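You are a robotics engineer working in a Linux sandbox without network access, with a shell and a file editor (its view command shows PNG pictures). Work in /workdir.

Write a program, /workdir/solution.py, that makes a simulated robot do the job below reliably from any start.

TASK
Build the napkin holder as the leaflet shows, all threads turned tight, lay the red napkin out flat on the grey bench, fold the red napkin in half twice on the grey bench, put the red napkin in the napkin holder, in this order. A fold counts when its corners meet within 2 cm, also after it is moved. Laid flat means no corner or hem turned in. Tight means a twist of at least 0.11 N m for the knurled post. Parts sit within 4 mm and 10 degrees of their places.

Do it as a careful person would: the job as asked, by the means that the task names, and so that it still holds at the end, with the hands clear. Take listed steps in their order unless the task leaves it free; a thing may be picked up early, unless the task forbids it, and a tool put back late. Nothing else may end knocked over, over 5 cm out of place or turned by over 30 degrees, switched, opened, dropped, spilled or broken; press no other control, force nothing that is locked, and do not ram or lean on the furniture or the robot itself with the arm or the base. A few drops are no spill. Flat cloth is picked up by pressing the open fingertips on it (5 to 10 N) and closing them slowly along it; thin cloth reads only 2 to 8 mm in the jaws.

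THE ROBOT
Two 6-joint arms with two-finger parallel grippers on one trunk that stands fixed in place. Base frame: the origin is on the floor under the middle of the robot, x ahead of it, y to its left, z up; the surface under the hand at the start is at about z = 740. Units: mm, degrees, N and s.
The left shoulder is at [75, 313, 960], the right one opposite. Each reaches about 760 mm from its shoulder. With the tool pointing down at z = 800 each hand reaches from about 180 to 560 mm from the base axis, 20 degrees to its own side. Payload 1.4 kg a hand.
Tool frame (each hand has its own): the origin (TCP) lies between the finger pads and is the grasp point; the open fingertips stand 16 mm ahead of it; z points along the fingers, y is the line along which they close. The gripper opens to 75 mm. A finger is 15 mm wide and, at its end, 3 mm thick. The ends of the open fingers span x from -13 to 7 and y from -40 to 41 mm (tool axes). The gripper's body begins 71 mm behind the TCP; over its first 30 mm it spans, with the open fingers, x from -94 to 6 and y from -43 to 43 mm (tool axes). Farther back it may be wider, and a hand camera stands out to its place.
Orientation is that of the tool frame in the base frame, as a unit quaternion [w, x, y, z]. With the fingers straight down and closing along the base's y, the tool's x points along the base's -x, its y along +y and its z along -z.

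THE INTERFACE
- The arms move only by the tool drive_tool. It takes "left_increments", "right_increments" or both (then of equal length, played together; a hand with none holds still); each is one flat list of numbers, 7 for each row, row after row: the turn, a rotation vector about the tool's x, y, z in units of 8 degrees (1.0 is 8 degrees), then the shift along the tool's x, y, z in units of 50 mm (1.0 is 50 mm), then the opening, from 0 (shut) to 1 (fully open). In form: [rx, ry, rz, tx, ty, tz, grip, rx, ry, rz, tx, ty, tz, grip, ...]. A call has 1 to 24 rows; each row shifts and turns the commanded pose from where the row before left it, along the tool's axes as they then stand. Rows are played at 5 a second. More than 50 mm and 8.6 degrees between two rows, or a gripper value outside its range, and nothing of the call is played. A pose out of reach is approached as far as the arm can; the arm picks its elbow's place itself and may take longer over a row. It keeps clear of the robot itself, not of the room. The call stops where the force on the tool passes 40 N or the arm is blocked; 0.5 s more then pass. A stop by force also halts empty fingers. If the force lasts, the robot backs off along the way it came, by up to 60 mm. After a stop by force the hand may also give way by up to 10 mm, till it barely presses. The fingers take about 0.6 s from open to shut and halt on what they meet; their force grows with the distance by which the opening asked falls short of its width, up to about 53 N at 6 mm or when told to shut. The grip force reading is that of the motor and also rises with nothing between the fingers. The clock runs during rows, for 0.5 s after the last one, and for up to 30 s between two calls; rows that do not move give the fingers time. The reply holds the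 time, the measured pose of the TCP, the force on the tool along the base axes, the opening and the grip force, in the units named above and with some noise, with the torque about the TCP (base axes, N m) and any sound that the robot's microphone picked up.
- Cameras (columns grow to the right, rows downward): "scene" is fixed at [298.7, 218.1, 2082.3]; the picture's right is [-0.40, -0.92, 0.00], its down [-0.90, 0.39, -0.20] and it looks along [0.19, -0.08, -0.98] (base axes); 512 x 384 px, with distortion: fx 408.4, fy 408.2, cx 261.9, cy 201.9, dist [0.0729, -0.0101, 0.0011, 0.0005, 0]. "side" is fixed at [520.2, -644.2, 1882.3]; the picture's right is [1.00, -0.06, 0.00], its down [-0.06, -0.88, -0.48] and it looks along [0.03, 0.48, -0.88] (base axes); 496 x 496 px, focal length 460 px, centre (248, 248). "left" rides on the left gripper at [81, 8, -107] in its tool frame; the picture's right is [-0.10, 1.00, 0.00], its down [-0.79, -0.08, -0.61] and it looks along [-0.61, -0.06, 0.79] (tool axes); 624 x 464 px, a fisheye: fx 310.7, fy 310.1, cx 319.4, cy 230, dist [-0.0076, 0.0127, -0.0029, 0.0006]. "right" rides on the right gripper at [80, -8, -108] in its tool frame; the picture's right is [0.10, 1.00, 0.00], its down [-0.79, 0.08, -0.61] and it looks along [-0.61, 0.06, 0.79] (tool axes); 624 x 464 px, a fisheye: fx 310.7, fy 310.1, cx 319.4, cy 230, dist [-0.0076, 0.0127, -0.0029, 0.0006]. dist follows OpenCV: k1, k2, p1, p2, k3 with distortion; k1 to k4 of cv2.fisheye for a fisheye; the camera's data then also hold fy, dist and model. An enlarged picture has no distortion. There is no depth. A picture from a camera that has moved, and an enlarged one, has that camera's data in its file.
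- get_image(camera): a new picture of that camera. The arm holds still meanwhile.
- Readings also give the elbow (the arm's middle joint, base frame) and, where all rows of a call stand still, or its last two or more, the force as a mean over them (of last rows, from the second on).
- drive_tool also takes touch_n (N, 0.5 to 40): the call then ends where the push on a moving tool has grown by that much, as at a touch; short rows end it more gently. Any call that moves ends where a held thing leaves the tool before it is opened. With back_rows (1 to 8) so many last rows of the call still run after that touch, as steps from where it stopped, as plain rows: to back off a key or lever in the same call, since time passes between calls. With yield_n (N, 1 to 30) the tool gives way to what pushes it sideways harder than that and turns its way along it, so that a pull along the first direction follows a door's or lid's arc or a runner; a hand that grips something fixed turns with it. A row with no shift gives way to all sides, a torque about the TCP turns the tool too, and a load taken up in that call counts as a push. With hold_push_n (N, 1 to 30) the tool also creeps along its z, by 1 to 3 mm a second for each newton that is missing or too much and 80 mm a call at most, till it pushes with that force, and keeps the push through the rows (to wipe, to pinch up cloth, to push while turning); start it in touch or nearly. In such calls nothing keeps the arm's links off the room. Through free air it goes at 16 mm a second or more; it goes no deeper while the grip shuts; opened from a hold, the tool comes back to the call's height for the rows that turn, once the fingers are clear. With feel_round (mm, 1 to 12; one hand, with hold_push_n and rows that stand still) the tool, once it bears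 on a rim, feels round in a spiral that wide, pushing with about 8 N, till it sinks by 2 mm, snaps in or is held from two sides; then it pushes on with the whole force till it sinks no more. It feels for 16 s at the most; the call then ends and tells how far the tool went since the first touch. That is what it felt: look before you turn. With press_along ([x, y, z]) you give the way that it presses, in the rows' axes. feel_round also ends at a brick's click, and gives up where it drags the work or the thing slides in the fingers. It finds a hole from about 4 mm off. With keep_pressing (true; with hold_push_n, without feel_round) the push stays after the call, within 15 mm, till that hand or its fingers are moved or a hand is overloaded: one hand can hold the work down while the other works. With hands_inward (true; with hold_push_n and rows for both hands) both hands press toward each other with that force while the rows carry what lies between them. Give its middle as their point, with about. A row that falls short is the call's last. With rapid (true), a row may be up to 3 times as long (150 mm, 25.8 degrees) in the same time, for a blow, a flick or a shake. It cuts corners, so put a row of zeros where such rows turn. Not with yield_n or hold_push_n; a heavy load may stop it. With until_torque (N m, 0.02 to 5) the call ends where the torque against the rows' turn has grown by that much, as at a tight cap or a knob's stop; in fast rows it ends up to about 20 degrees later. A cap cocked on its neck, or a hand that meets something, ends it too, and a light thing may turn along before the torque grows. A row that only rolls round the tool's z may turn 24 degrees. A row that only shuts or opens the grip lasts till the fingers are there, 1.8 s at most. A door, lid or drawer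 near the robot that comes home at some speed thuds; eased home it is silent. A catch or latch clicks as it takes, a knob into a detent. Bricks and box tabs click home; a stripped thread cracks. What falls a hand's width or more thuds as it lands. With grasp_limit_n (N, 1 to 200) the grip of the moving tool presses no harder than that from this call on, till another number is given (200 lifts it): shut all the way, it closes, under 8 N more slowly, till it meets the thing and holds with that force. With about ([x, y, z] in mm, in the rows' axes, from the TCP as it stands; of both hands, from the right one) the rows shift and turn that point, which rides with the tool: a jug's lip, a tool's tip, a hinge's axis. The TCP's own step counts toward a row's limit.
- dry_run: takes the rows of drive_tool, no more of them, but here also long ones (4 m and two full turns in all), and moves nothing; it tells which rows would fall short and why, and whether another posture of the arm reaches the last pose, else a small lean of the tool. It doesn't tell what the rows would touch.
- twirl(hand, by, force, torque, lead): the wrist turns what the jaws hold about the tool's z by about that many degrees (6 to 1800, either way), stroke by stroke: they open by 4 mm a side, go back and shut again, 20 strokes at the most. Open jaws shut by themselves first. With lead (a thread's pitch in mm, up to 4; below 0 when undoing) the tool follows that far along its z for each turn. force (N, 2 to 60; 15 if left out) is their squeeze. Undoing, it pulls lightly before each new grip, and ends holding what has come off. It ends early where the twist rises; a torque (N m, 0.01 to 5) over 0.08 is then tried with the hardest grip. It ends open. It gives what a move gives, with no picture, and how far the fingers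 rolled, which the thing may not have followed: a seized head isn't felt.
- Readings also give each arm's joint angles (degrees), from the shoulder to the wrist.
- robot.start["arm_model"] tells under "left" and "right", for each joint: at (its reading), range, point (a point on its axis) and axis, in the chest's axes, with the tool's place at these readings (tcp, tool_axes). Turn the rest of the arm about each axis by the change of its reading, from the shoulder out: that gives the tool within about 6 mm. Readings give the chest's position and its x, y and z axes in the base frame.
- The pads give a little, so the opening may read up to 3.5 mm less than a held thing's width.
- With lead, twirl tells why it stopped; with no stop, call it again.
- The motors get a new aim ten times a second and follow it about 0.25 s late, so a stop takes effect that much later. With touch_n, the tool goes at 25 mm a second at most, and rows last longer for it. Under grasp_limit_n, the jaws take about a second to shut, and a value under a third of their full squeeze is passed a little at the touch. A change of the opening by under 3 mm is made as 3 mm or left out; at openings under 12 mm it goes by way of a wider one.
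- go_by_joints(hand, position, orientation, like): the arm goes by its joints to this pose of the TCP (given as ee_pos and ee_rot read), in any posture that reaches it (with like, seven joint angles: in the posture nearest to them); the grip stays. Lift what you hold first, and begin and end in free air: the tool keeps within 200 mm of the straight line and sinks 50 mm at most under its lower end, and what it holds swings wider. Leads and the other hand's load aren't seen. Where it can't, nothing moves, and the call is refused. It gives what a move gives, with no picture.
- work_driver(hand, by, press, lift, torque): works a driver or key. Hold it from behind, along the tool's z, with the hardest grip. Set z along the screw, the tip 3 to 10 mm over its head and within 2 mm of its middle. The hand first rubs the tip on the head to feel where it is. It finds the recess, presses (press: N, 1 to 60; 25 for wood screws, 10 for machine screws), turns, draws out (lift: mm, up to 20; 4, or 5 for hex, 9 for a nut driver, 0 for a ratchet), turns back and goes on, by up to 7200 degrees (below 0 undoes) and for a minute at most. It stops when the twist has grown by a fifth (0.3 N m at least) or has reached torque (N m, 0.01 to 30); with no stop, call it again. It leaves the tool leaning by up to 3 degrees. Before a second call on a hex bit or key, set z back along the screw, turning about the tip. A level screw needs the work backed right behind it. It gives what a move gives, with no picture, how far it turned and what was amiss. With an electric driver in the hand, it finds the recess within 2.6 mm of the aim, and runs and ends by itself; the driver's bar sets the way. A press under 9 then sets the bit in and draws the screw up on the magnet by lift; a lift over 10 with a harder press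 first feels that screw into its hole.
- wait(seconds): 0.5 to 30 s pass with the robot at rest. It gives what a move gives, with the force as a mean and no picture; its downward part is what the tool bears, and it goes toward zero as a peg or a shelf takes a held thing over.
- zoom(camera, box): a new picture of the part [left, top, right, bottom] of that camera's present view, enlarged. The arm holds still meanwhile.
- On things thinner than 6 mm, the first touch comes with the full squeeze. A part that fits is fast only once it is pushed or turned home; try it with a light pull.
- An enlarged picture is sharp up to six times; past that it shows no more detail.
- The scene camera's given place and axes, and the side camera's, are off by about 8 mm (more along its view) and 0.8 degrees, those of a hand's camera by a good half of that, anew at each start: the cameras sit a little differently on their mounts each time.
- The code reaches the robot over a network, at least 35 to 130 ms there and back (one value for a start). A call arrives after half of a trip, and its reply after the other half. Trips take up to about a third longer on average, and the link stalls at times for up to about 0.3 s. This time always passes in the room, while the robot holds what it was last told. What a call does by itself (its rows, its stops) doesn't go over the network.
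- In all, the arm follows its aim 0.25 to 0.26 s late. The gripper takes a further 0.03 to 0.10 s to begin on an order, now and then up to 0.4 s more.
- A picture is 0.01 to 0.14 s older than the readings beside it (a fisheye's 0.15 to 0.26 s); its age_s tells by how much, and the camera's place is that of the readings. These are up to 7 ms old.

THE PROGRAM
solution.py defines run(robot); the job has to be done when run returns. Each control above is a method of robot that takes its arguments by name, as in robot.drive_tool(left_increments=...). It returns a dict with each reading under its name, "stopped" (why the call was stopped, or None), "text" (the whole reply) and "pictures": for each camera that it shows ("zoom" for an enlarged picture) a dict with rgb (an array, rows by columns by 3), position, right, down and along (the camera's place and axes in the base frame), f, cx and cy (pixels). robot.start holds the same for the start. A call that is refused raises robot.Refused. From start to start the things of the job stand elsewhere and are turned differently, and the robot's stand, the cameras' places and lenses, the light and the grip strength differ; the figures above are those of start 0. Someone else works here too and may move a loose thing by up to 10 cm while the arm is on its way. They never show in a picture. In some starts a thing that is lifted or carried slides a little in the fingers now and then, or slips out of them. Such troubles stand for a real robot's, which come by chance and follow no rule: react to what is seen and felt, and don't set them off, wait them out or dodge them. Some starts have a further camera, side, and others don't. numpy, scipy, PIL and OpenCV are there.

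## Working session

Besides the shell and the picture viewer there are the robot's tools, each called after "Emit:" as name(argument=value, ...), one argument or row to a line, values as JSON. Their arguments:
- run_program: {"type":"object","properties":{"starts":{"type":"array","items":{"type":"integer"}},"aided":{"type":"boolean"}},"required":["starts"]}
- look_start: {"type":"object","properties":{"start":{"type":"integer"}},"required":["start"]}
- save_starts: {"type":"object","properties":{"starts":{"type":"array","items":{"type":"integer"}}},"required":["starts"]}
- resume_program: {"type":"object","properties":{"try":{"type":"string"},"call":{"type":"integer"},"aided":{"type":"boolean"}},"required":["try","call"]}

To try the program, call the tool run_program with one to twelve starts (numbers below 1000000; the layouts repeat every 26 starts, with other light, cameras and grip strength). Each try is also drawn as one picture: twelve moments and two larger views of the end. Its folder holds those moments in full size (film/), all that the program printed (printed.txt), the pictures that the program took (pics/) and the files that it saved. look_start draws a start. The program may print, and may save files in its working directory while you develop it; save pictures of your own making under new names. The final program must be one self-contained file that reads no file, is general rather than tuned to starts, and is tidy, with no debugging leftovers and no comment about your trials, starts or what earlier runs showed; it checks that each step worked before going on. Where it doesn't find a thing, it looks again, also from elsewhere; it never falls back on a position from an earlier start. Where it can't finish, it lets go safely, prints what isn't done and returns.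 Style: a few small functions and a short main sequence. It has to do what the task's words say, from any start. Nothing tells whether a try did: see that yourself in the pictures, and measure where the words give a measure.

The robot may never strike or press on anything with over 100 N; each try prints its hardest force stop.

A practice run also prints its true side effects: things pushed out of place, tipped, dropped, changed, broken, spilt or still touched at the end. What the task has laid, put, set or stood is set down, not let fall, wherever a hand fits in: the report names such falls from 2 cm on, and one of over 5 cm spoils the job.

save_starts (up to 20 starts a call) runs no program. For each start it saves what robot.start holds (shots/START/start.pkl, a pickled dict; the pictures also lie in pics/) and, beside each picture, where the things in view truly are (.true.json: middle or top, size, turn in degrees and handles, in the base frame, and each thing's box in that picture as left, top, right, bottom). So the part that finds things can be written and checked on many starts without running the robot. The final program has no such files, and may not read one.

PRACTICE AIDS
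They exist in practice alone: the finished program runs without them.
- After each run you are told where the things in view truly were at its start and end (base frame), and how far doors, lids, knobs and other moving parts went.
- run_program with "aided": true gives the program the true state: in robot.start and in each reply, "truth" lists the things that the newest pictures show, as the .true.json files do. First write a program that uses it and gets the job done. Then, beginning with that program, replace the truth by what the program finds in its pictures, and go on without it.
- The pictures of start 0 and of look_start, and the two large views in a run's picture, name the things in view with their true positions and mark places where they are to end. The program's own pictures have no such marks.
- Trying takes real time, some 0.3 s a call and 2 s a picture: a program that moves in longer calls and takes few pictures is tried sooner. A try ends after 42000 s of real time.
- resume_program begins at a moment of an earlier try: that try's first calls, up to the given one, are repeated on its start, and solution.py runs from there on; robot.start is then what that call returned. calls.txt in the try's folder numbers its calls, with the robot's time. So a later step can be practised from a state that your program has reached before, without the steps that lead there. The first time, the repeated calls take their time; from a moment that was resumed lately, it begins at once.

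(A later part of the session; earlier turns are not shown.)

Emit:
run_program(
  starts=[0,2,3,5,6,9,11,13,16,19,21,24],
  aided=true,
)

```text
start 0: the program ran to its end; ended at 448 s after 230 calls; force stops 0; side effects: none; picture: runs/063_start0/film.png
truly, at the start (base frame, mm): napkin holder middle [537.0, -248.0, 752.0], turned -5.0 degrees; name plate middle [352.0, 384.0, 769.0], turned -74.0 degrees; wire rail middle [519.0, 466.0, 778.0], turned -74.0 degrees; knurled post middle [588.0, 343.0, 751.0], turned -77.0 degrees; wire rail middle [538.0, 399.0, 778.0], turned -74.0 degrees; knurled post middle [347.0, 472.0, 757.0], turned 119.0 degrees; red napkin middle [464.0, 161.0, 760.0], its own corners [[499.0, 186.0, 740.0], [564.0, 106.0, 744.0], [428.0, 88.0, 741.0], [367.0, 278.0, 741.0]], 23% lying open; grey bench top [648.0, 80.0, 740.0], turned -90.0 degrees; napkin holder top [537.0, -248.0, 752.0], turned -5.0 degrees; rail board middle [476.0, 418.0, 755.0], turned -74.0 degrees
truly, at the end (base frame, mm): napkin holder middle [537.0, -248.0, 752.0], turned -5.0 degrees; name plate middle [355.0, 387.0, 769.0], turned -75.0 degrees; wire rail middle [522.0, 469.0, 778.0], turned -75.0 degrees; knurled post middle [588.0, 343.0, 751.0], turned -77.0 degrees; wire rail middle [540.0, 401.0, 778.0], turned -75.0 degrees; knurled post middle [344.0, 474.0, 757.0], turned 170.0 degrees; red napkin middle [481.0, 125.0, 744.0], its own corners [[296.0, 255.0, 743.0], [588.0, 227.0, 742.0], [577.0, -27.0, 741.0], [366.0, -47.0, 745.0]], 70% lying open; grey bench top [648.0, 80.0, 740.0], turned -90.0 degrees; napkin holder top [537.0, -248.0, 752.0], turned -5.0 degrees; rail board middle [478.0, 421.0, 755.0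], turned -75.0 degrees
0.23 r 0.72 r 0.81 r 0.84 r 0.84 N0 0.86 r 0.86 N1 0.86 r 0.7

start 2: the program ran to its end; ended at 408 s after 219 calls; force stops 0; side effects: none; picture: runs/063_start2/film.png
truly, at the start (base frame, mm): napkin holder middle [501.0, -301.0, 752.0], turned -152.0 degrees; name plate middle [334.0, 392.0, 769.0], turned -69.0 degrees; wire rail middle [491.0, 491.0, 778.0], turned -69.0 degrees; knurled post middle [388.0, 492.0, 757.0], turned -115.0 degrees; wire rail middle [517.0, 426.0, 778.0], turned -69.0 degrees; knurled post middle [673.0, 387.0, 751.0], turned 4.0 degrees; red napkin middle [492.0, 147.0, 760.0], its own corners [[519.0, 202.0, 741.0], [597.0, 111.0, 741.0], [521.0, 47.0, 741.0], [347.0, 227.0, 741.0]], 24% lying open; grey bench top [648.0, 80.0, 740.0], turned -90.0 degrees; napkin holder top [501.0, -301.0, 752.0], turned -152.0 degrees; rail board middle [453.0, 439.0, 755.0], turned -69.0 degrees
truly, at the end (base frame, mm): napkin holder middle [501.0, -301.0, 752.0], turned -152.0 degrees; name plate middle [334.0, 392.0, 769.0], turned -69.0 degrees; wire rail middle [491.0, 491.0, 778.0], turned -69.0 degrees; knurled post middle [388.0, 492.0, 757.0], turned -115.0 degrees; wire rail middle [517.0, 426.0, 778.0], turned -69.0 degrees; knurled post middle [673.0, 387.0, 751.0], turned 4.0 degrees; red napkin middle [430.0, 105.0, 742.0], its own corners [[590.0, 306.0, 742.0], [607.0, -60.0, 754.0], [310.0, -93.0, 741.0], [330.0, 266.0, 743.0]], 85% lying open; grey bench top [648.0, 80.0, 740.0], turned -90.0 degrees; napkin holder top [501.0, -301.0, 752.0], turned -152.0 degrees; rail board middle [453.0, 439.0, 755.0], turned -69.0 degrees
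0.24 r 0.77 r 0.81 N2 0.9 N3 0.86 r 0.93 N0 0.91 N1 0.87 N2 0.85

start 3: the program ran to its end; ended at 501 s after 258 calls; force stops 0; side effects: none; picture: runs/063_start3/film.png
truly, at the start (base frame, mm): napkin holder middle [508.0, -368.0, 752.0], turned 42.0 degrees; name plate middle [340.0, 391.0, 769.0], turned -103.0 degrees; wire rail middle [527.0, 383.0, 778.0], turned -103.0 degrees; knurled post middle [647.0, 407.0, 751.0], turned 43.0 degrees; wire rail middle [510.0, 315.0, 778.0], turned -103.0 degrees; knurled post middle [386.0, 378.0, 760.0], turned -58.0 degrees; red napkin middle [506.0, -6.0, 759.0], its own corners [[539.0, 16.0, 741.0], [593.0, -76.0, 742.0], [491.0, -103.0, 741.0], [377.0, 105.0, 741.0]], 24% lying open; grey bench top [648.0, -20.0, 740.0], turned -90.0 degrees; napkin holder top [508.0, -368.0, 752.0], turned 42.0 degrees; rail board middle [465.0, 361.0, 755.0], turned -103.0 degrees
truly, at the end (base frame, mm): napkin holder middle [508.0, -368.0, 752.0], turned 42.0 degrees; name plate middle [340.0, 391.0, 769.0], turned -103.0 degrees; wire rail middle [527.0, 383.0, 778.0], turned -103.0 degrees; knurled post middle [647.0, 407.0, 751.0], turned 43.0 degrees; wire rail middle [510.0, 315.0, 778.0], turned -103.0 degrees; knurled post middle [386.0, 378.0, 760.0], turned -58.0 degrees; red napkin middle [520.0, 69.0, 746.0], its own corners [[314.0, -48.0, 741.0], [432.0, 212.0, 741.0], [632.0, 231.0, 748.0], [602.0, -108.0, 742.0]], 57% lying open; grey bench top [648.0, -20.0, 740.0], turned -90.0 degrees; napkin holder top [508.0, -368.0, 752.0], turned 42.0 degrees; rail board middle [465.0, 361.0, 755.0], turned -103.0 degrees
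0.24 r 0.84 r 0.74 N3 0.87 r [a pinch did not take] 0.87 r 0.34 r 0.32 r 0.43 r 0.57

start 5: the program ran to its end; ended at 410 s after 218 calls; force stops 0; side effects: none; picture: runs/063_start5/film.png
truly, at the start (base frame, mm): napkin holder middle [574.0, -336.0, 752.0], turned 9.0 degrees; name plate middle [350.0, 416.0, 769.0], turned -91.0 degrees; wire rail middle [534.0, 447.0, 778.0], turned -91.0 degrees; knurled post middle [640.0, 336.0, 757.0], turned -41.0 degrees; wire rail middle [533.0, 377.0, 778.0], turned -91.0 degrees; knurled post middle [488.0, 532.0, 751.0], turned -94.0 degrees; red napkin middle [533.0, 66.0, 758.0], its own corners [[567.0, 91.0, 741.0], [633.0, 8.0, 751.0], [538.0, -43.0, 741.0], [408.0, 171.0, 741.0]], 26% lying open; grey bench top [698.0, 30.0, 740.0], turned -90.0 degrees; napkin holder top [574.0, -336.0, 752.0], turned 9.0 degrees; rail board middle [478.0, 413.0, 755.0], turned -91.0 degrees
truly, at the end (base frame, mm): napkin holder middle [574.0, -336.0, 752.0], turned 9.0 degrees; name plate middle [350.0, 416.0, 769.0], turned -91.0 degrees; wire rail middle [534.0, 447.0, 778.0], turned -91.0 degrees; knurled post middle [640.0, 336.0, 757.0], turned -41.0 degrees; wire rail middle [533.0, 377.0, 778.0], turned -91.0 degrees; knurled post middle [488.0, 532.0, 751.0], turned -94.0 degrees; red napkin middle [544.0, 72.0, 743.0], its own corners [[394.0, 279.0, 752.0], [409.0, -80.0, 741.0], [624.0, -132.0, 743.0], [632.0, 229.0, 745.0]], 81% lying open; grey bench top [698.0, 30.0, 740.0], turned -90.0 degrees; napkin holder top [574.0, -336.0, 752.0], turned 9.0 degrees; rail board middle [478.0, 413.0, 755.0], turned -91.0 degrees
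0.26 r 0.79 r 0.83 N1 0.9 r 0.72 r 0.82 r 0.82 r 0.76 r 0.81

start 6: the program ran to its end; ended at 434 s after 202 calls; force stops 0; side effects: none; picture: runs/063_start6/film.png
truly, at the start (base frame, mm): napkin holder middle [403.0, -390.0, 752.0], turned -173.0 degrees; name plate middle [292.0, 275.0, 769.0], turned -68.0 degrees; wire rail middle [449.0, 375.0, 778.0], turned -68.0 degrees; knurled post middle [372.0, 245.0, 760.0], turned -41.0 degrees; wire rail middle [475.0, 310.0, 778.0], turned -68.0 degrees; knurled post middle [231.0, 359.0, 751.0], turned 111.0 degrees; red napkin middle [383.0, 43.0, 759.0], its own corners [[432.0, 77.0, 740.0], [462.0, -41.0, 752.0], [358.0, -62.0, 741.0], [289.0, 183.0, 741.0]], 24% lying open; grey bench top [548.0, -70.0, 740.0], turned -90.0 degrees; napkin holder top [403.0, -390.0, 752.0], turned -173.0 degrees; rail board middle [411.0, 322.0, 755.0], turned -68.0 degrees
truly, at the end (base frame, mm): napkin holder middle [403.0, -390.0, 752.0], turned -173.0 degrees; name plate middle [292.0, 275.0, 769.0], turned -68.0 degrees; wire rail middle [449.0, 375.0, 778.0], turned -68.0 degrees; knurled post middle [372.0, 245.0, 760.0], turned -41.0 degrees; wire rail middle [475.0, 310.0, 778.0], turned -68.0 degrees; knurled post middle [231.0, 359.0, 751.0], turned 111.0 degrees; red napkin middle [491.0, -21.0, 742.0], its own corners [[572.0, -191.0, 742.0], [333.0, -215.0, 741.0], [301.0, 149.0, 741.0], [585.0, 157.0, 743.0]], 83% lying open; grey bench top [548.0, -70.0, 740.0], turned -90.0 degrees; napkin holder top [403.0, -390.0, 752.0], turned -173.0 degrees; rail board middle [411.0, 322.0, 755.0], turned -68.0 degrees
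0.24 r 0.35 r 0.39 r* 0.29 r 0.43 r 0.53 N2 0.85 r 0.9 r 0.83

start 9: the program ran to its end; ended at 402 s after 208 calls; force stops 0; side effects: none; picture: runs/063_start9/film.png
truly, at the start (base frame, mm): napkin holder middle [418.0, -387.0, 752.0], turned 17.0 degrees; name plate middle [310.0, 366.0, 769.0], turned -106.0 degrees; wire rail middle [496.0, 350.0, 778.0], turned -106.0 degrees; knurled post middle [395.0, 349.0, 760.0], turned 24.0 degrees; wire rail middle [477.0, 283.0, 778.0], turned -106.0 degrees; knurled post middle [515.0, 385.0, 758.0], turned 97.0 degrees; red napkin middle [368.0, 50.0, 757.0], its own corners [[406.0, 94.0, 740.0], [479.0, 15.0, 749.0], [350.0, -19.0, 741.0], [227.0, 154.0, 742.0]], 30% lying open; grey bench top [548.0, -20.0, 740.0], turned -90.0 degrees; napkin holder top [418.0, -387.0, 752.0], turned 17.0 degrees; rail board middle [433.0, 331.0, 755.0], turned -106.0 degrees
truly, at the end (base frame, mm): napkin holder middle [418.0, -387.0, 752.0], turned 17.0 degrees; name plate middle [310.0, 366.0, 769.0], turned -106.0 degrees; wire rail middle [496.0, 350.0, 778.0], turned -106.0 degrees; knurled post middle [395.0, 349.0, 760.0], turned 24.0 degrees; wire rail middle [477.0, 283.0, 778.0], turned -106.0 degrees; knurled post middle [515.0, 385.0, 758.0], turned 97.0 degrees; red napkin middle [408.0, 14.0, 742.0], its own corners [[583.0, 211.0, 741.0], [589.0, -154.0, 752.0], [241.0, -176.0, 741.0], [263.0, 190.0, 745.0]], 92% lying open; grey bench top [548.0, -20.0, 740.0], turned -90.0 degrees; napkin holder top [418.0, -387.0, 752.0], turned 17.0 degrees; rail board middle [433.0, 331.0, 755.0], turned -106.0 degrees
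0.3 r 0.63 r 0.78 N1 0.85 r 0.71 r 0.73 r 0.71 r 0.85 N2 0.92

start 11: the program ran to its end; ended at 400 s after 216 calls; force stops 0; side effects: none; picture: runs/063_start11/film.png
truly, at the start (base frame, mm): napkin holder middle [503.0, -443.0, 752.0], turned 88.0 degrees; name plate middle [421.0, 345.0, 769.0], turned -110.0 degrees; wire rail middle [605.0, 315.0, 778.0], turned -110.0 degrees; knurled post middle [527.0, 320.0, 760.0], turned 72.0 degrees; wire rail middle [581.0, 249.0, 778.0], turned -110.0 degrees; knurled post middle [341.0, 263.0, 751.0], turned 38.0 degrees; red napkin middle [532.0, -27.0, 758.0], its own corners [[565.0, 5.0, 741.0], [623.0, -92.0, 744.0], [531.0, -133.0, 741.0], [401.0, 71.0, 741.0]], 27% lying open; grey bench top [698.0, -120.0, 740.0], turned -90.0 degrees; napkin holder top [503.0, -443.0, 752.0], turned 88.0 degrees; rail board middle [542.0, 301.0, 755.0], turned -110.0 degrees
truly, at the end (base frame, mm): napkin holder middle [503.0, -443.0, 752.0], turned 88.0 degrees; name plate middle [421.0, 345.0, 769.0], turned -110.0 degrees; wire rail middle [605.0, 315.0, 778.0], turned -110.0 degrees; knurled post middle [527.0, 320.0, 760.0], turned 72.0 degrees; wire rail middle [581.0, 249.0, 778.0], turned -110.0 degrees; knurled post middle [341.0, 263.0, 751.0], turned 38.0 degrees; red napkin middle [462.0, -44.0, 742.0], its own corners [[601.0, -253.0, 741.0], [333.0, -205.0, 742.0], [313.0, 156.0, 741.0], [663.0, 112.0, 742.0]], 87% lying open; grey bench top [698.0, -120.0, 740.0], turned -90.0 degrees; napkin holder top [503.0, -443.0, 752.0], turned 88.0 degrees; rail board middle [542.0, 301.0, 755.0], turned -110.0 degrees
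0.27 r 0.83 N3 0.97 FLAT N0 0.89 r 0.91 N1 0.89 r 0.93 N2 0.9 N3 0.87

start 13: the program ran to its end; ended at 401 s after 210 calls; force stops 0; side effects: none; picture: runs/063_start13/film.png
truly, at the start (base frame, mm): napkin holder middle [520.0, -267.0, 752.0], turned 100.0 degrees; name plate middle [360.0, 339.0, 769.0], turned -75.0 degrees; wire rail middle [527.0, 421.0, 778.0], turned -75.0 degrees; knurled post middle [559.0, 469.0, 758.0], turned 120.0 degrees; wire rail middle [545.0, 354.0, 778.0], turned -75.0 degrees; knurled post middle [415.0, 379.0, 760.0], turned 112.0 degrees; red napkin middle [511.0, 86.0, 758.0], its own corners [[548.0, 121.0, 741.0], [614.0, 32.0, 744.0], [482.0, 15.0, 741.0], [401.0, 209.0, 741.0]], 28% lying open; grey bench top [648.0, 30.0, 740.0], turned -90.0 degrees; napkin holder top [520.0, -267.0, 752.0], turned 100.0 degrees; rail board middle [483.0, 373.0, 755.0], turned -75.0 degrees
truly, at the end (base frame, mm): napkin holder middle [520.0, -267.0, 752.0], turned 100.0 degrees; name plate middle [367.0, 332.0, 769.0], turned -71.0 degrees; wire rail middle [531.0, 417.0, 778.0], turned -71.0 degrees; knurled post middle [561.0, 469.0, 757.0], turned 71.0 degrees; wire rail middle [554.0, 351.0, 778.0], turned -71.0 degrees; knurled post middle [422.0, 369.0, 760.0], turned 112.0 degrees; red napkin middle [476.0, 80.0, 742.0], its own corners [[656.0, 264.0, 741.0], [657.0, -104.0, 741.0], [284.0, -101.0, 742.0], [294.0, 257.0, 741.0]], 95% lying open; grey bench top [648.0, 30.0, 740.0], turned -90.0 degrees; napkin holder top [520.0, -267.0, 752.0], turned 100.0 degrees; rail board middle [490.0, 366.0, 755.0], turned -71.0 degrees
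0.28 r 0.8 N1 0.9 N2 0.91 N3 0.87 r [a pinch did not take] 0.88 N0 0.85 r 0.75 N1 0.95

start 16: the program ran to its end; ended at 405 s after 211 calls; force stops 0; side effects: none; picture: runs/063_start16/film.png
truly, at the start (base frame, mm): napkin holder middle [538.0, -457.0, 752.0], turned 99.0 degrees; name plate middle [363.0, 298.0, 769.0], turned -88.0 degrees; wire rail middle [544.0, 339.0, 778.0], turned -88.0 degrees; knurled post middle [608.0, 300.0, 760.0], turned -59.0 degrees; wire rail middle [546.0, 269.0, 778.0], turned -88.0 degrees; knurled post middle [441.0, 125.0, 751.0], turned -63.0 degrees; red napkin middle [543.0, -75.0, 758.0], its own corners [[575.0, -11.0, 741.0], [653.0, -103.0, 745.0], [507.0, -134.0, 741.0], [419.0, 35.0, 741.0]], 32% lying open; grey bench top [698.0, -120.0, 740.0], turned -90.0 degrees; napkin holder top [538.0, -457.0, 752.0], turned 99.0 degrees; rail board middle [490.0, 302.0, 755.0], turned -88.0 degrees
truly, at the end (base frame, mm): napkin holder middle [538.0, -457.0, 752.0], turned 99.0 degrees; name plate middle [363.0, 298.0, 769.0], turned -88.0 degrees; wire rail middle [544.0, 339.0, 778.0], turned -88.0 degrees; knurled post middle [608.0, 300.0, 760.0], turned -59.0 degrees; wire rail middle [546.0, 269.0, 778.0], turned -88.0 degrees; knurled post middle [428.0, 195.0, 751.0], turned -100.0 degrees; red napkin middle [475.0, -93.0, 743.0], its own corners [[362.0, 93.0, 741.0], [359.0, -253.0, 749.0], [653.0, -280.0, 746.0], [647.0, 88.0, 746.0]], 84% lying open; grey bench top [698.0, -120.0, 740.0], turned -90.0 degrees; napkin holder top [538.0, -457.0, 752.0], turned 99.0 degrees; rail board middle [490.0, 302.0, 755.0], turned -88.0 degrees
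0.32 r 0.42 r 0.76 r 0.77 r 0.77 r 0.82 r 0.87 r 0.73 N0 0.84

start 19: the program ran to its end; ended at 74 s after 41 calls; force stops 0; side effects: none; picture: runs/063_start19/film.png
truly, at the start (base frame, mm): napkin holder middle [399.0, -265.0, 752.0], turned 2.0 degrees; name plate middle [217.0, 411.0, 769.0], turned -84.0 degrees; wire rail middle [395.0, 465.0, 778.0], turned -84.0 degrees; knurled post middle [298.0, 352.0, 760.0], turned -40.0 degrees; wire rail middle [403.0, 395.0, 778.0], turned -84.0 degrees; knurled post middle [180.0, 363.0, 751.0], turned 176.0 degrees; red napkin middle [383.0, 66.0, 758.0], its own corners [[417.0, 91.0, 741.0], [483.0, 8.0, 751.0], [388.0, -43.0, 741.0], [258.0, 171.0, 741.0]], 26% lying open; grey bench top [548.0, 30.0, 740.0], turned -90.0 degrees; napkin holder top [399.0, -265.0, 752.0], turned 2.0 degrees; rail board middle [344.0, 424.0, 755.0], turned -84.0 degrees
truly, at the end (base frame, mm): napkin holder middle [399.0, -265.0, 752.0], turned 2.0 degrees; name plate middle [217.0, 411.0, 769.0], turned -84.0 degrees; wire rail middle [395.0, 465.0, 778.0], turned -84.0 degrees; knurled post middle [298.0, 352.0, 760.0], turned -40.0 degrees; wire rail middle [403.0, 395.0, 778.0], turned -84.0 degrees; knurled post middle [180.0, 363.0, 751.0], turned 176.0 degrees; red napkin middle [562.0, 53.0, 748.0], its own corners [[558.0, 293.0, 746.0], [398.0, -44.0, 741.0], [677.0, -87.0, 741.0], [462.0, 102.0, 742.0]], 41% lying open; grey bench top [548.0, 30.0, 740.0], turned -90.0 degrees; napkin holder top [399.0, -265.0, 752.0], turned 2.0 degrees; leaflet middle [718.0, -294.0, 873.0], turned -105.0 degrees; rail board middle [344.0, 424.0, 755.0], turned -84.0 degrees; teal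 t-shirt middle [782.0, 200.0, 781.0], its own corners (two of the hem, then the upper outer ends) [[738.0, 64.0, 742.0], [763.0, 200.0, 741.0], [859.0, 114.0, 743.0], [703.0, 130.0, 741.0]], the middle of its top edge [791.0, 339.0, 749.0], 13% lying open
0.26 r
EXC Mishap('no free way for the right hand to [ 200. -470.  980.]') ['find_napkin:2073', 'park:802', 'travel:776', 'route:767']

start 21: the program ran to its end; ended at 426 s after 213 calls; force stops 0; side effects: none; picture: runs/063_start21/film.png
truly, at the start (base frame, mm): napkin holder middle [452.0, -365.0, 752.0], turned -25.0 degrees; name plate middle [220.0, 283.0, 769.0], turned -82.0 degrees; wire rail middle [396.0, 342.0, 778.0], turned -82.0 degrees; knurled post middle [342.0, 221.0, 757.0], turned -28.0 degrees; wire rail middle [406.0, 273.0, 778.0], turned -82.0 degrees; knurled post middle [401.0, 136.0, 751.0], turned -104.0 degrees; red napkin middle [457.0, -10.0, 757.0], its own corners [[494.0, 35.0, 741.0], [542.0, -74.0, 744.0], [451.0, -112.0, 741.0], [341.0, 107.0, 741.0]], 30% lying open; grey bench top [548.0, -70.0, 740.0], turned -90.0 degrees; napkin holder top [452.0, -365.0, 752.0], turned -25.0 degrees; rail board middle [347.0, 300.0, 755.0], turned -82.0 degrees
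truly, at the end (base frame, mm): napkin holder middle [452.0, -365.0, 752.0], turned -25.0 degrees; name plate middle [220.0, 283.0, 769.0], turned -82.0 degrees; wire rail middle [396.0, 342.0, 778.0], turned -82.0 degrees; knurled post middle [342.0, 221.0, 757.0], turned -25.0 degrees; wire rail middle [406.0, 273.0, 778.0], turned -82.0 degrees; knurled post middle [388.0, 214.0, 751.0], turned -74.0 degrees; red napkin middle [465.0, 54.0, 744.0], its own corners [[319.0, 260.0, 772.0], [302.0, -84.0, 741.0], [563.0, -149.0, 747.0], [622.0, 207.0, 770.0]], 84% lying open; grey bench top [548.0, -70.0, 740.0], turned -90.0 degrees; napkin holder top [452.0, -365.0, 752.0], turned -25.0 degrees; rail board middle [347.0, 300.0, 755.0], turned -82.0 degrees
0.3 r 0.8 N1 0.94 r 0.89 r 0.87 r 0.86 r 0.87 r 0.85 r 0.84

start 24: the program ran to its end; ended at 510 s after 299 calls; force stops 0; side effects: none; picture: runs/063_start24/film.png
truly, at the start (base frame, mm): napkin holder middle [486.0, -257.0, 752.0], turned -97.0 degrees; name plate middle [358.0, 464.0, 769.0], turned -79.0 degrees; wire rail middle [531.0, 533.0, 778.0], turned -79.0 degrees; knurled post middle [359.0, 379.0, 757.0], turned -148.0 degrees; wire rail middle [544.0, 464.0, 778.0], turned -79.0 degrees; knurled post middle [506.0, 401.0, 755.0], turned 0.0 degrees; red napkin middle [453.0, 189.0, 762.0], its own corners [[496.0, 220.0, 740.0], [535.0, 120.0, 741.0], [419.0, 118.0, 746.0], [359.0, 324.0, 741.0]], 22% lying open; grey bench top [648.0, 80.0, 740.0], turned -90.0 degrees; napkin holder top [486.0, -257.0, 752.0], turned -97.0 degrees; rail board middle [483.0, 488.0, 755.0], turned -79.0 degrees
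truly, at the end (base frame, mm): napkin holder middle [486.0, -257.0, 752.0], turned -97.0 degrees; name plate middle [358.0, 464.0, 769.0], turned -79.0 degrees; wire rail middle [531.0, 533.0, 778.0], turned -79.0 degrees; knurled post middle [359.0, 379.0, 757.0], turned -148.0 degrees; wire rail middle [544.0, 464.0, 778.0], turned -79.0 degrees; knurled post middle [506.0, 401.0, 755.0], turned 0.0 degrees; red napkin middle [432.0, 76.0, 748.0], its own corners [[530.0, 151.0, 741.0], [519.0, 144.0, 747.0], [490.0, 153.0, 741.0], [511.0, 167.0, 741.0]], 26% lying open; grey bench top [648.0, 80.0, 740.0], turned -90.0 degrees; napkin holder top [486.0, -257.0, 752.0], turned -97.0 degrees; rail board middle [483.0, 488.0, 755.0], turned -79.0 degrees
0.22 r 0.52 r 0.76 N0 0.9 N1 0.9 r 0.88 N2 0.84 r 0.63 N3 0.96 FLAT f1 [14, 25] [189. 388.] t [15, 26] [189. 385.] f2 [14, 25, 25, 25, 31, 40] [194. 199.]
```

```bash
cd /workdir && cat > dev/pick.py <<'E'
# pick.py RUN cols size start/name[:label] ...  -> a.png (name@ = plan view)
import sys,os
from vc import *
run,cols,size=sys.argv[1],int(sys.argv[2]),int(sys.argv[3])
tiles=[]
for it in sys.argv[4:]:
    it,_,lab=it.partition(':'); s,n=it.split('/'); r=f'{run}_start{s}'; tile=np.zeros((size,size,3),np.uint8)
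    if os.path.exists(f'/workdir/runs/{r}/{n.rstrip("@")}.png'):
        if n.endswith('@'):
            c=cl(r,n[:-1]); im=drawcloth(c,c.tc,1,28); n+=' %.2f'%c.open
        else: im=np.array(Image.open(f'/workdir/runs/{r}/{n}.png').convert('RGB'))
        k=size/max(*im.shape[:2],430*('@' in n)); im=cv2.resize(im,None,fx=k,fy=k,interpolation=cv2.INTER_AREA)[:size,:size]; tile[:im.shape[0],:im.shape[1]]=im
        cv2.putText(tile,f'{s} {n} {lab}',(2,size-5),0,.45,(255,255,0),1)
    tiles.append(tile)
while len(tiles)%cols: tiles.append(np.zeros((size,size,3),np.uint8))
save('/workdir/a.png',np.vstack([np.hstack(tiles[i:i+cols]) for i in range(0,len(tiles),cols)]))
E
./py dev/pick.py 063 6 300 0/r5@:N0 2/r6@:N0 11/r3@:N0 13/r6@:N0 16/r8@:N0 24/r3@:N0  0/r7@:N1 2/r7@:N1 5/r3@:N1 13/r2@:N1 13/r8@:N1 21/r2@:N1  2/r3@:N2 6/r6@:N2 9/r8@:N2 11/r7@:N2 13/r3@:N2 24/r6@:N2  2/r4@:N3 3/r3@:N3 11/r2@:N3 11/r8@:N3 13/r4@:N3 24/r8@:N3
```

```text
(no output)
```

View /workdir/a.png

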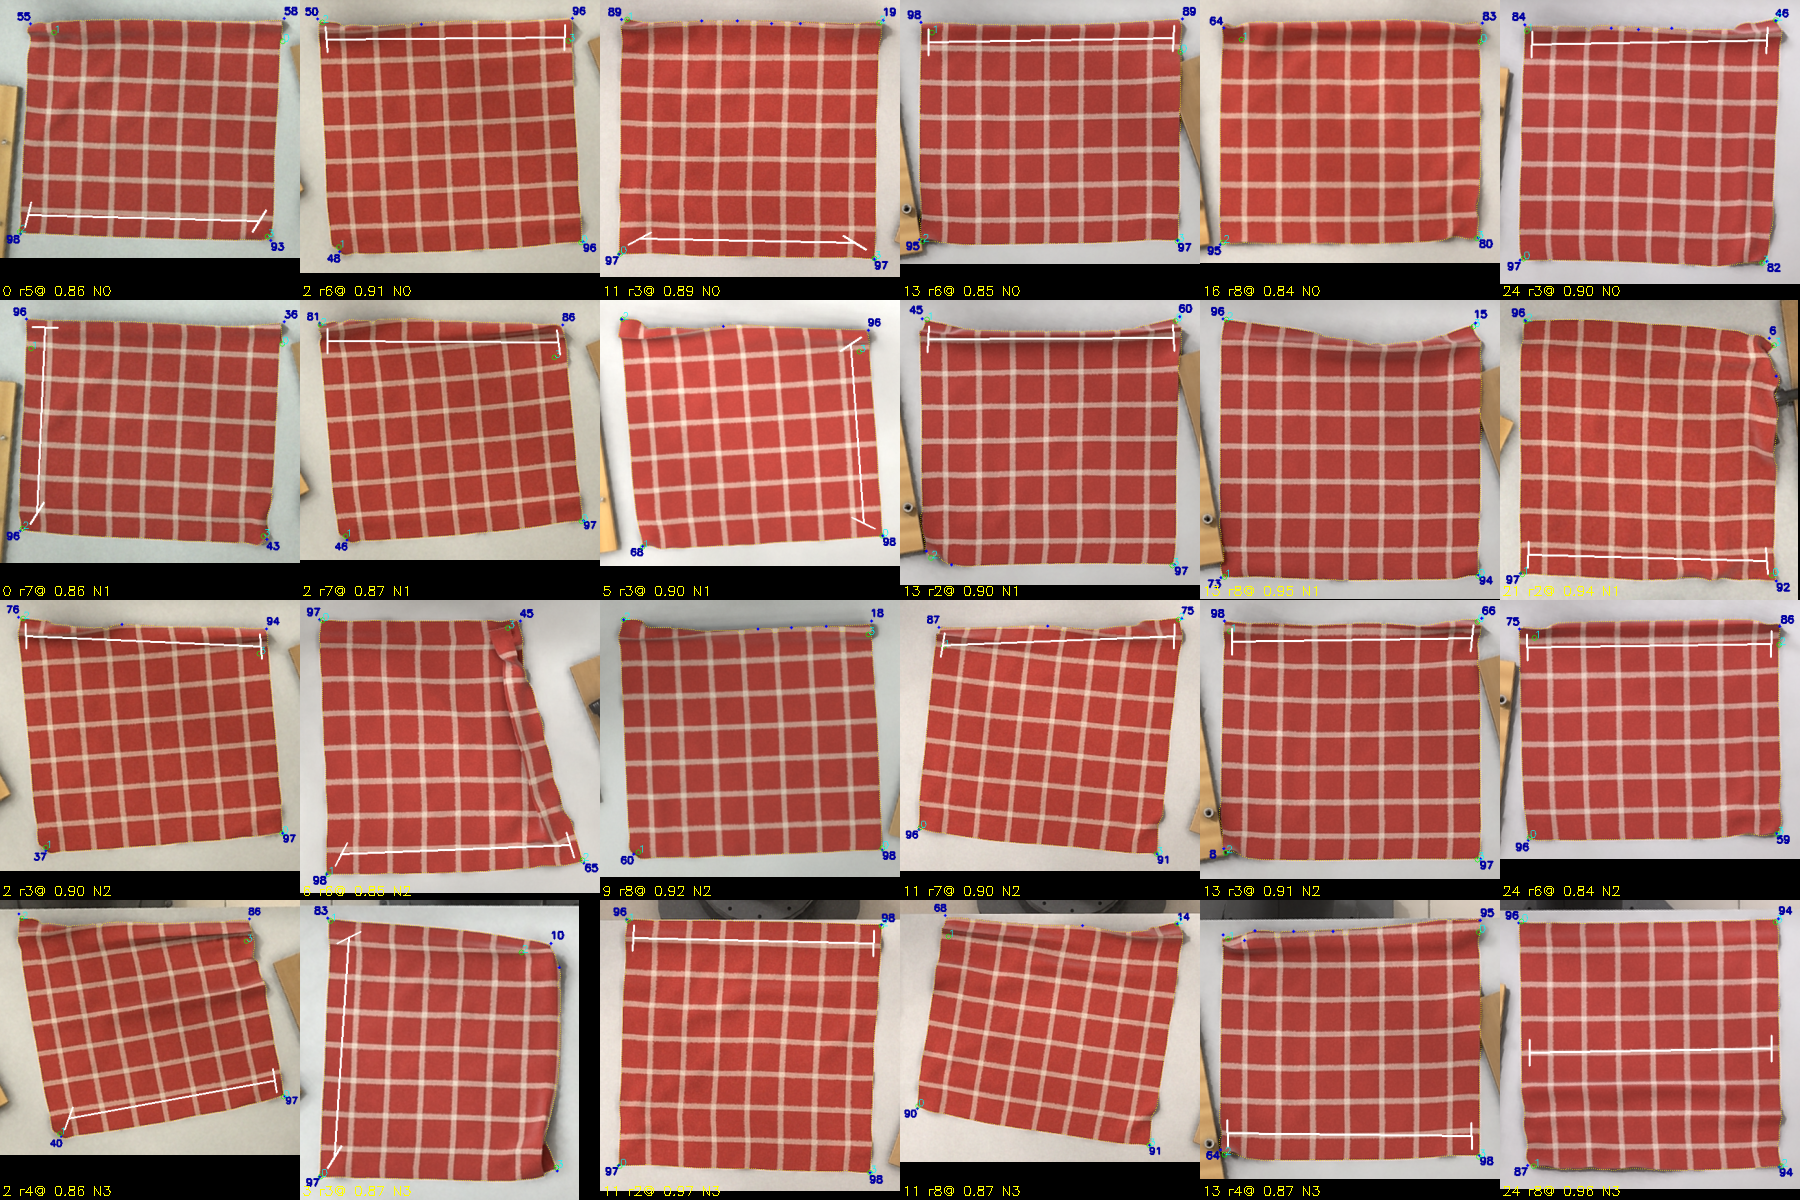

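```bash
cd /workdir && ./py dev/pick.py 063 4 460 0/r4_down_right:N0 11/r2_down_right:N0 13/r1_down_right:N1 13/r7_down_right:N1 9/r7_down_right:N2 13/r2_down_right:N2 11/r1_down_right:N3 24/r7_down_right:N3 24/f1_pinch_left 24/f1_pinch_right 24/f2_pinch_left 24/f2_pinch_right 24/f1_hang_side 24/f1_down_side 24/f2_hang_side 24/f2_down_side
```

```text
(no output)
```

View /workdir/a.png

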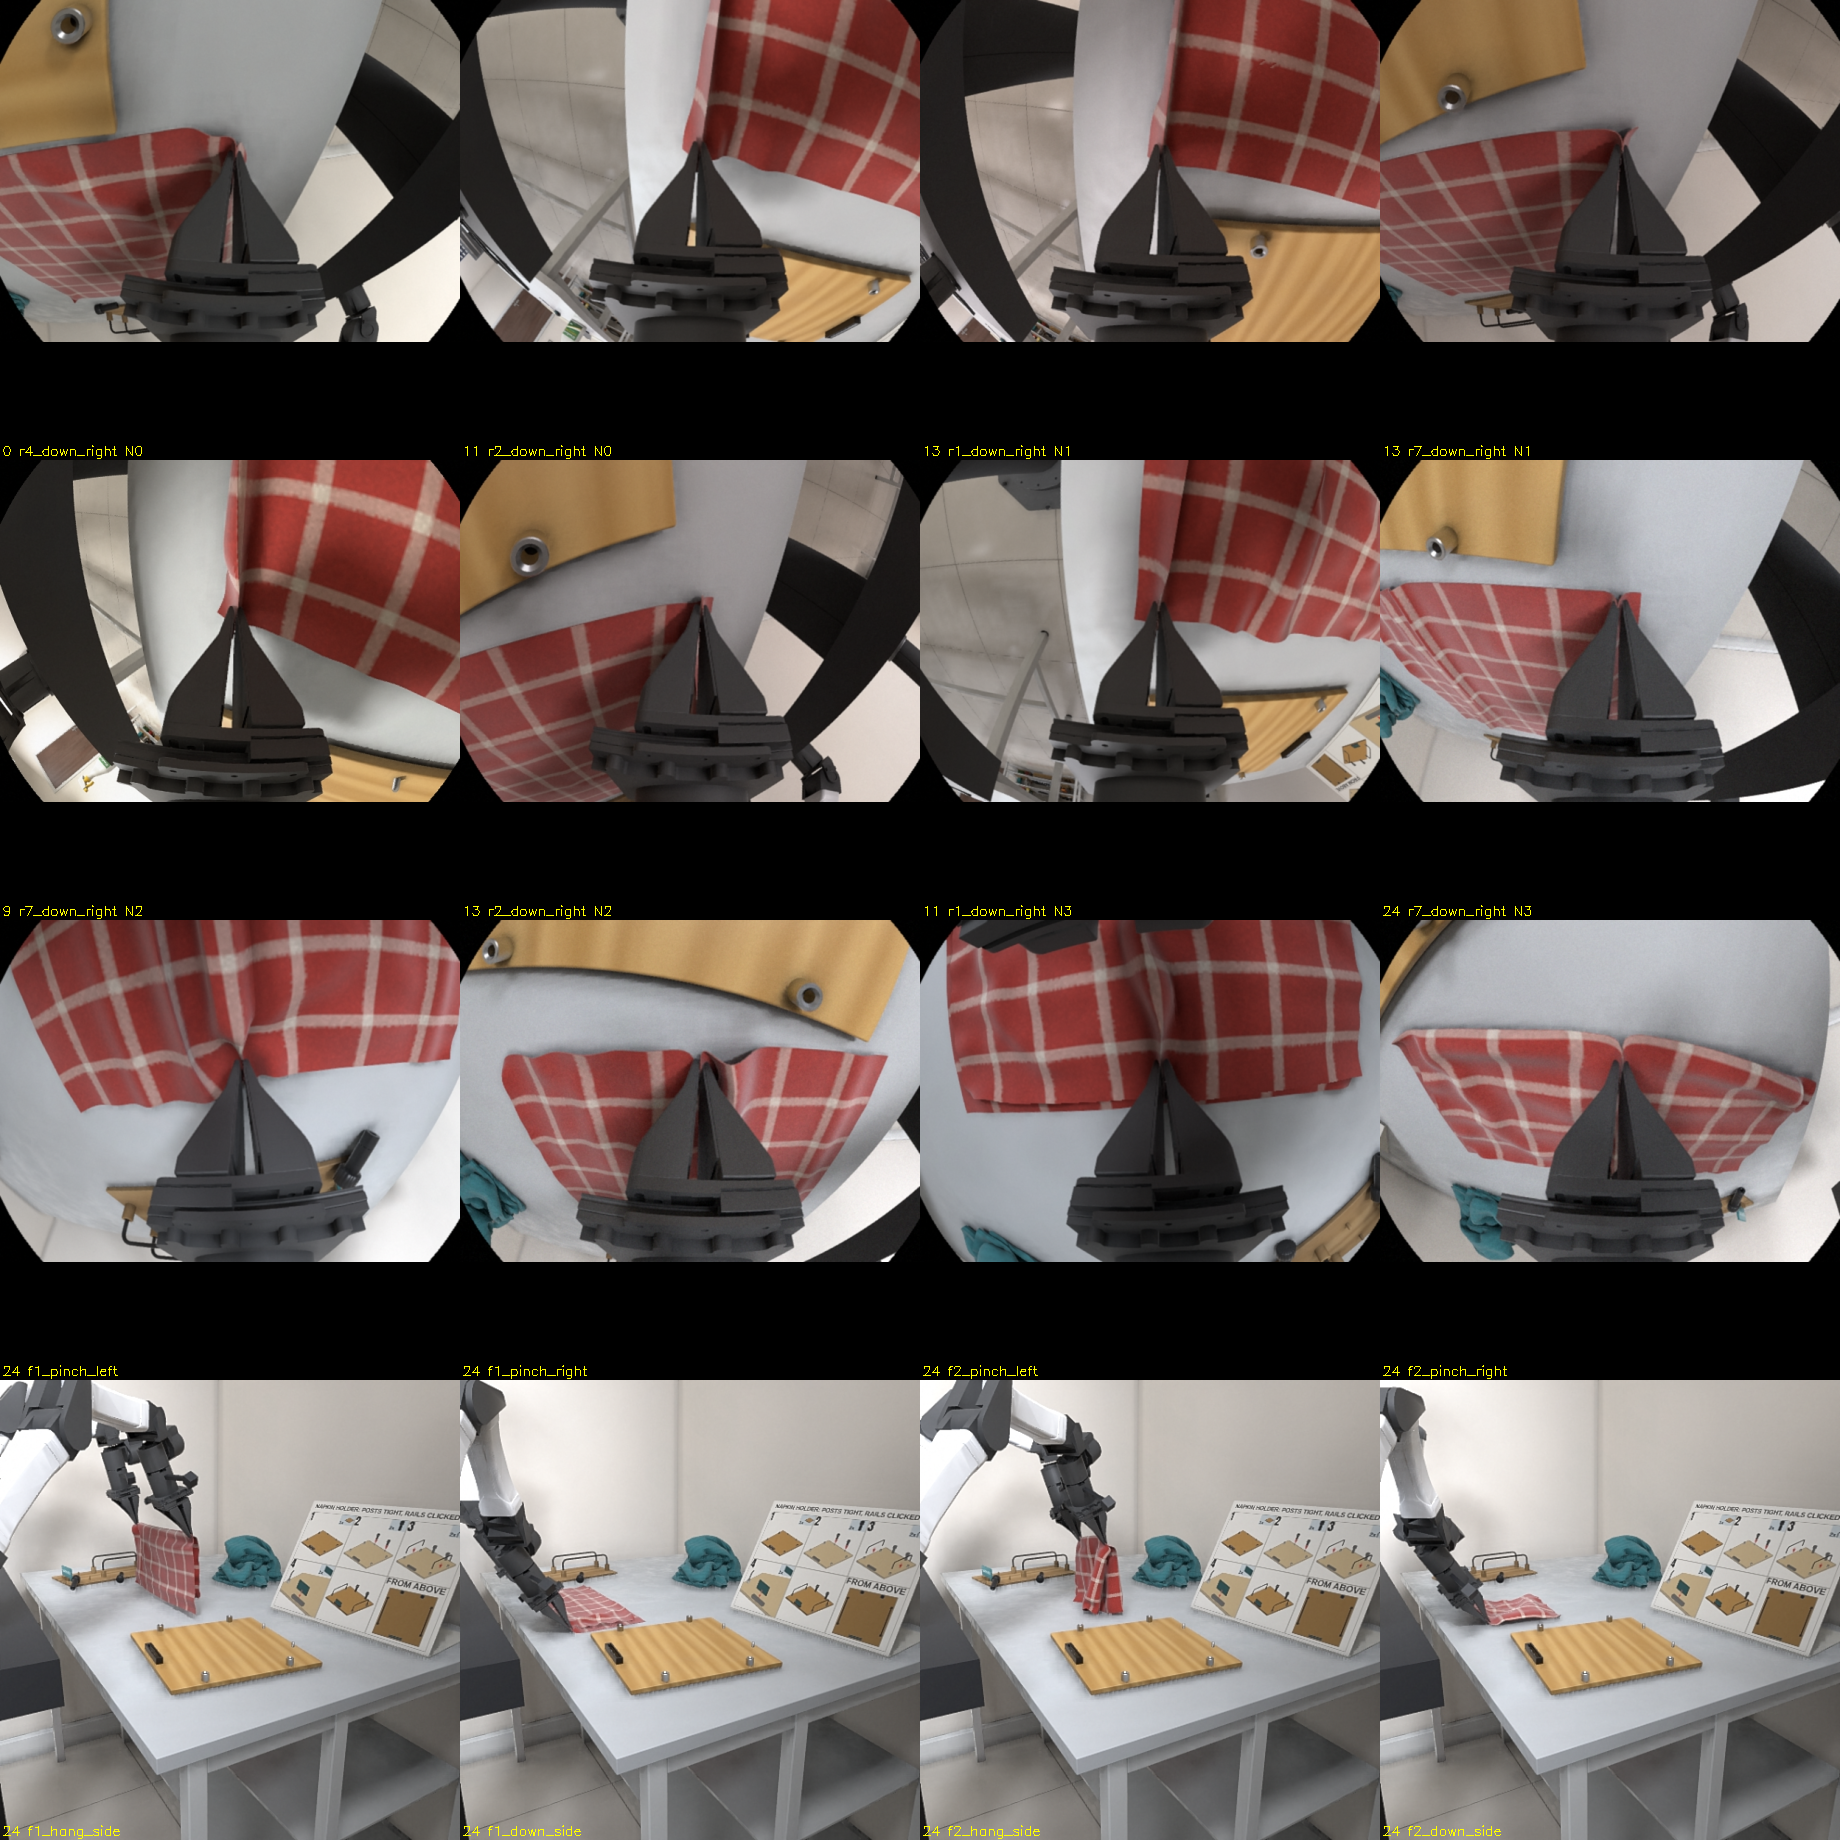

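```bash
cd /workdir && bash dev/rows.sh 063 225 "21 5 16 9 0 3 6" r1@ r2@ r3@ r4@ r5@ r6@ r7@ r8@; grep -h "hold.*True\|^r[0-9]" runs/063_start21/log.txt runs/063_start16/log.txt | cut -c1-110
```

```text
r0 open 0.3 share 0.31: sim 8 real 8 call 8
r1 open 0.8 share 0.85: sim 69 real 251 call 43
   hold [ 388. -202.] [309. 154.] 0.9 0.9 331 12 True inf
   hold [633. 214.] [309. 154.] 0.4 0.9 280 -80 True 39.02641945190301
r2 open 0.94 share 1.00: sim 124 real 642 call 69
   hold [ 243. -152.] [ 610. -159.] 1.0 1.0 345 89 True inf
r3 open 0.89 share 0.96: sim 175 real 833 call 94
r4 open 0.87 share 0.93: sim 227 real 1071 call 119
r5 open 0.86 share 0.91: sim 275 real 1271 call 142
r6 open 0.87 share 0.93: sim 324 real 1472 call 166
r7 open 0.85 share 0.92: sim 378 real 1709 call 190
r8 open 0.84 share 0.90: sim 426 real 1928 call 213
r0 open 0.32 share 0.33: sim 6 real 7 call 8
r1 open 0.42 share 0.43: sim 69 real 430 call 42
r2 open 0.76 share 0.79: sim 121 real 656 call 66
r3 open 0.77 share 0.81: sim 170 real 909 call 91
r4 open 0.77 share 0.80: sim 218 real 1161 call 115
r5 open 0.82 share 0.85: sim 264 real 1385 call 139
   hold [ 346. -227.] [ 645. -228.] 0.9 0.9 295 90 True inf
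r6 open 0.87 share 0.91: sim 312 real 1588 call 162
r7 open 0.73 share 0.77: sim 357 real 1769 call 186
   hold [ 356. -182.] [337. 188.] 0.9 1.0 350 3 True 9.341715976331361
r8 open 0.84 share 0.89: sim 405 real 1935 call 211
```

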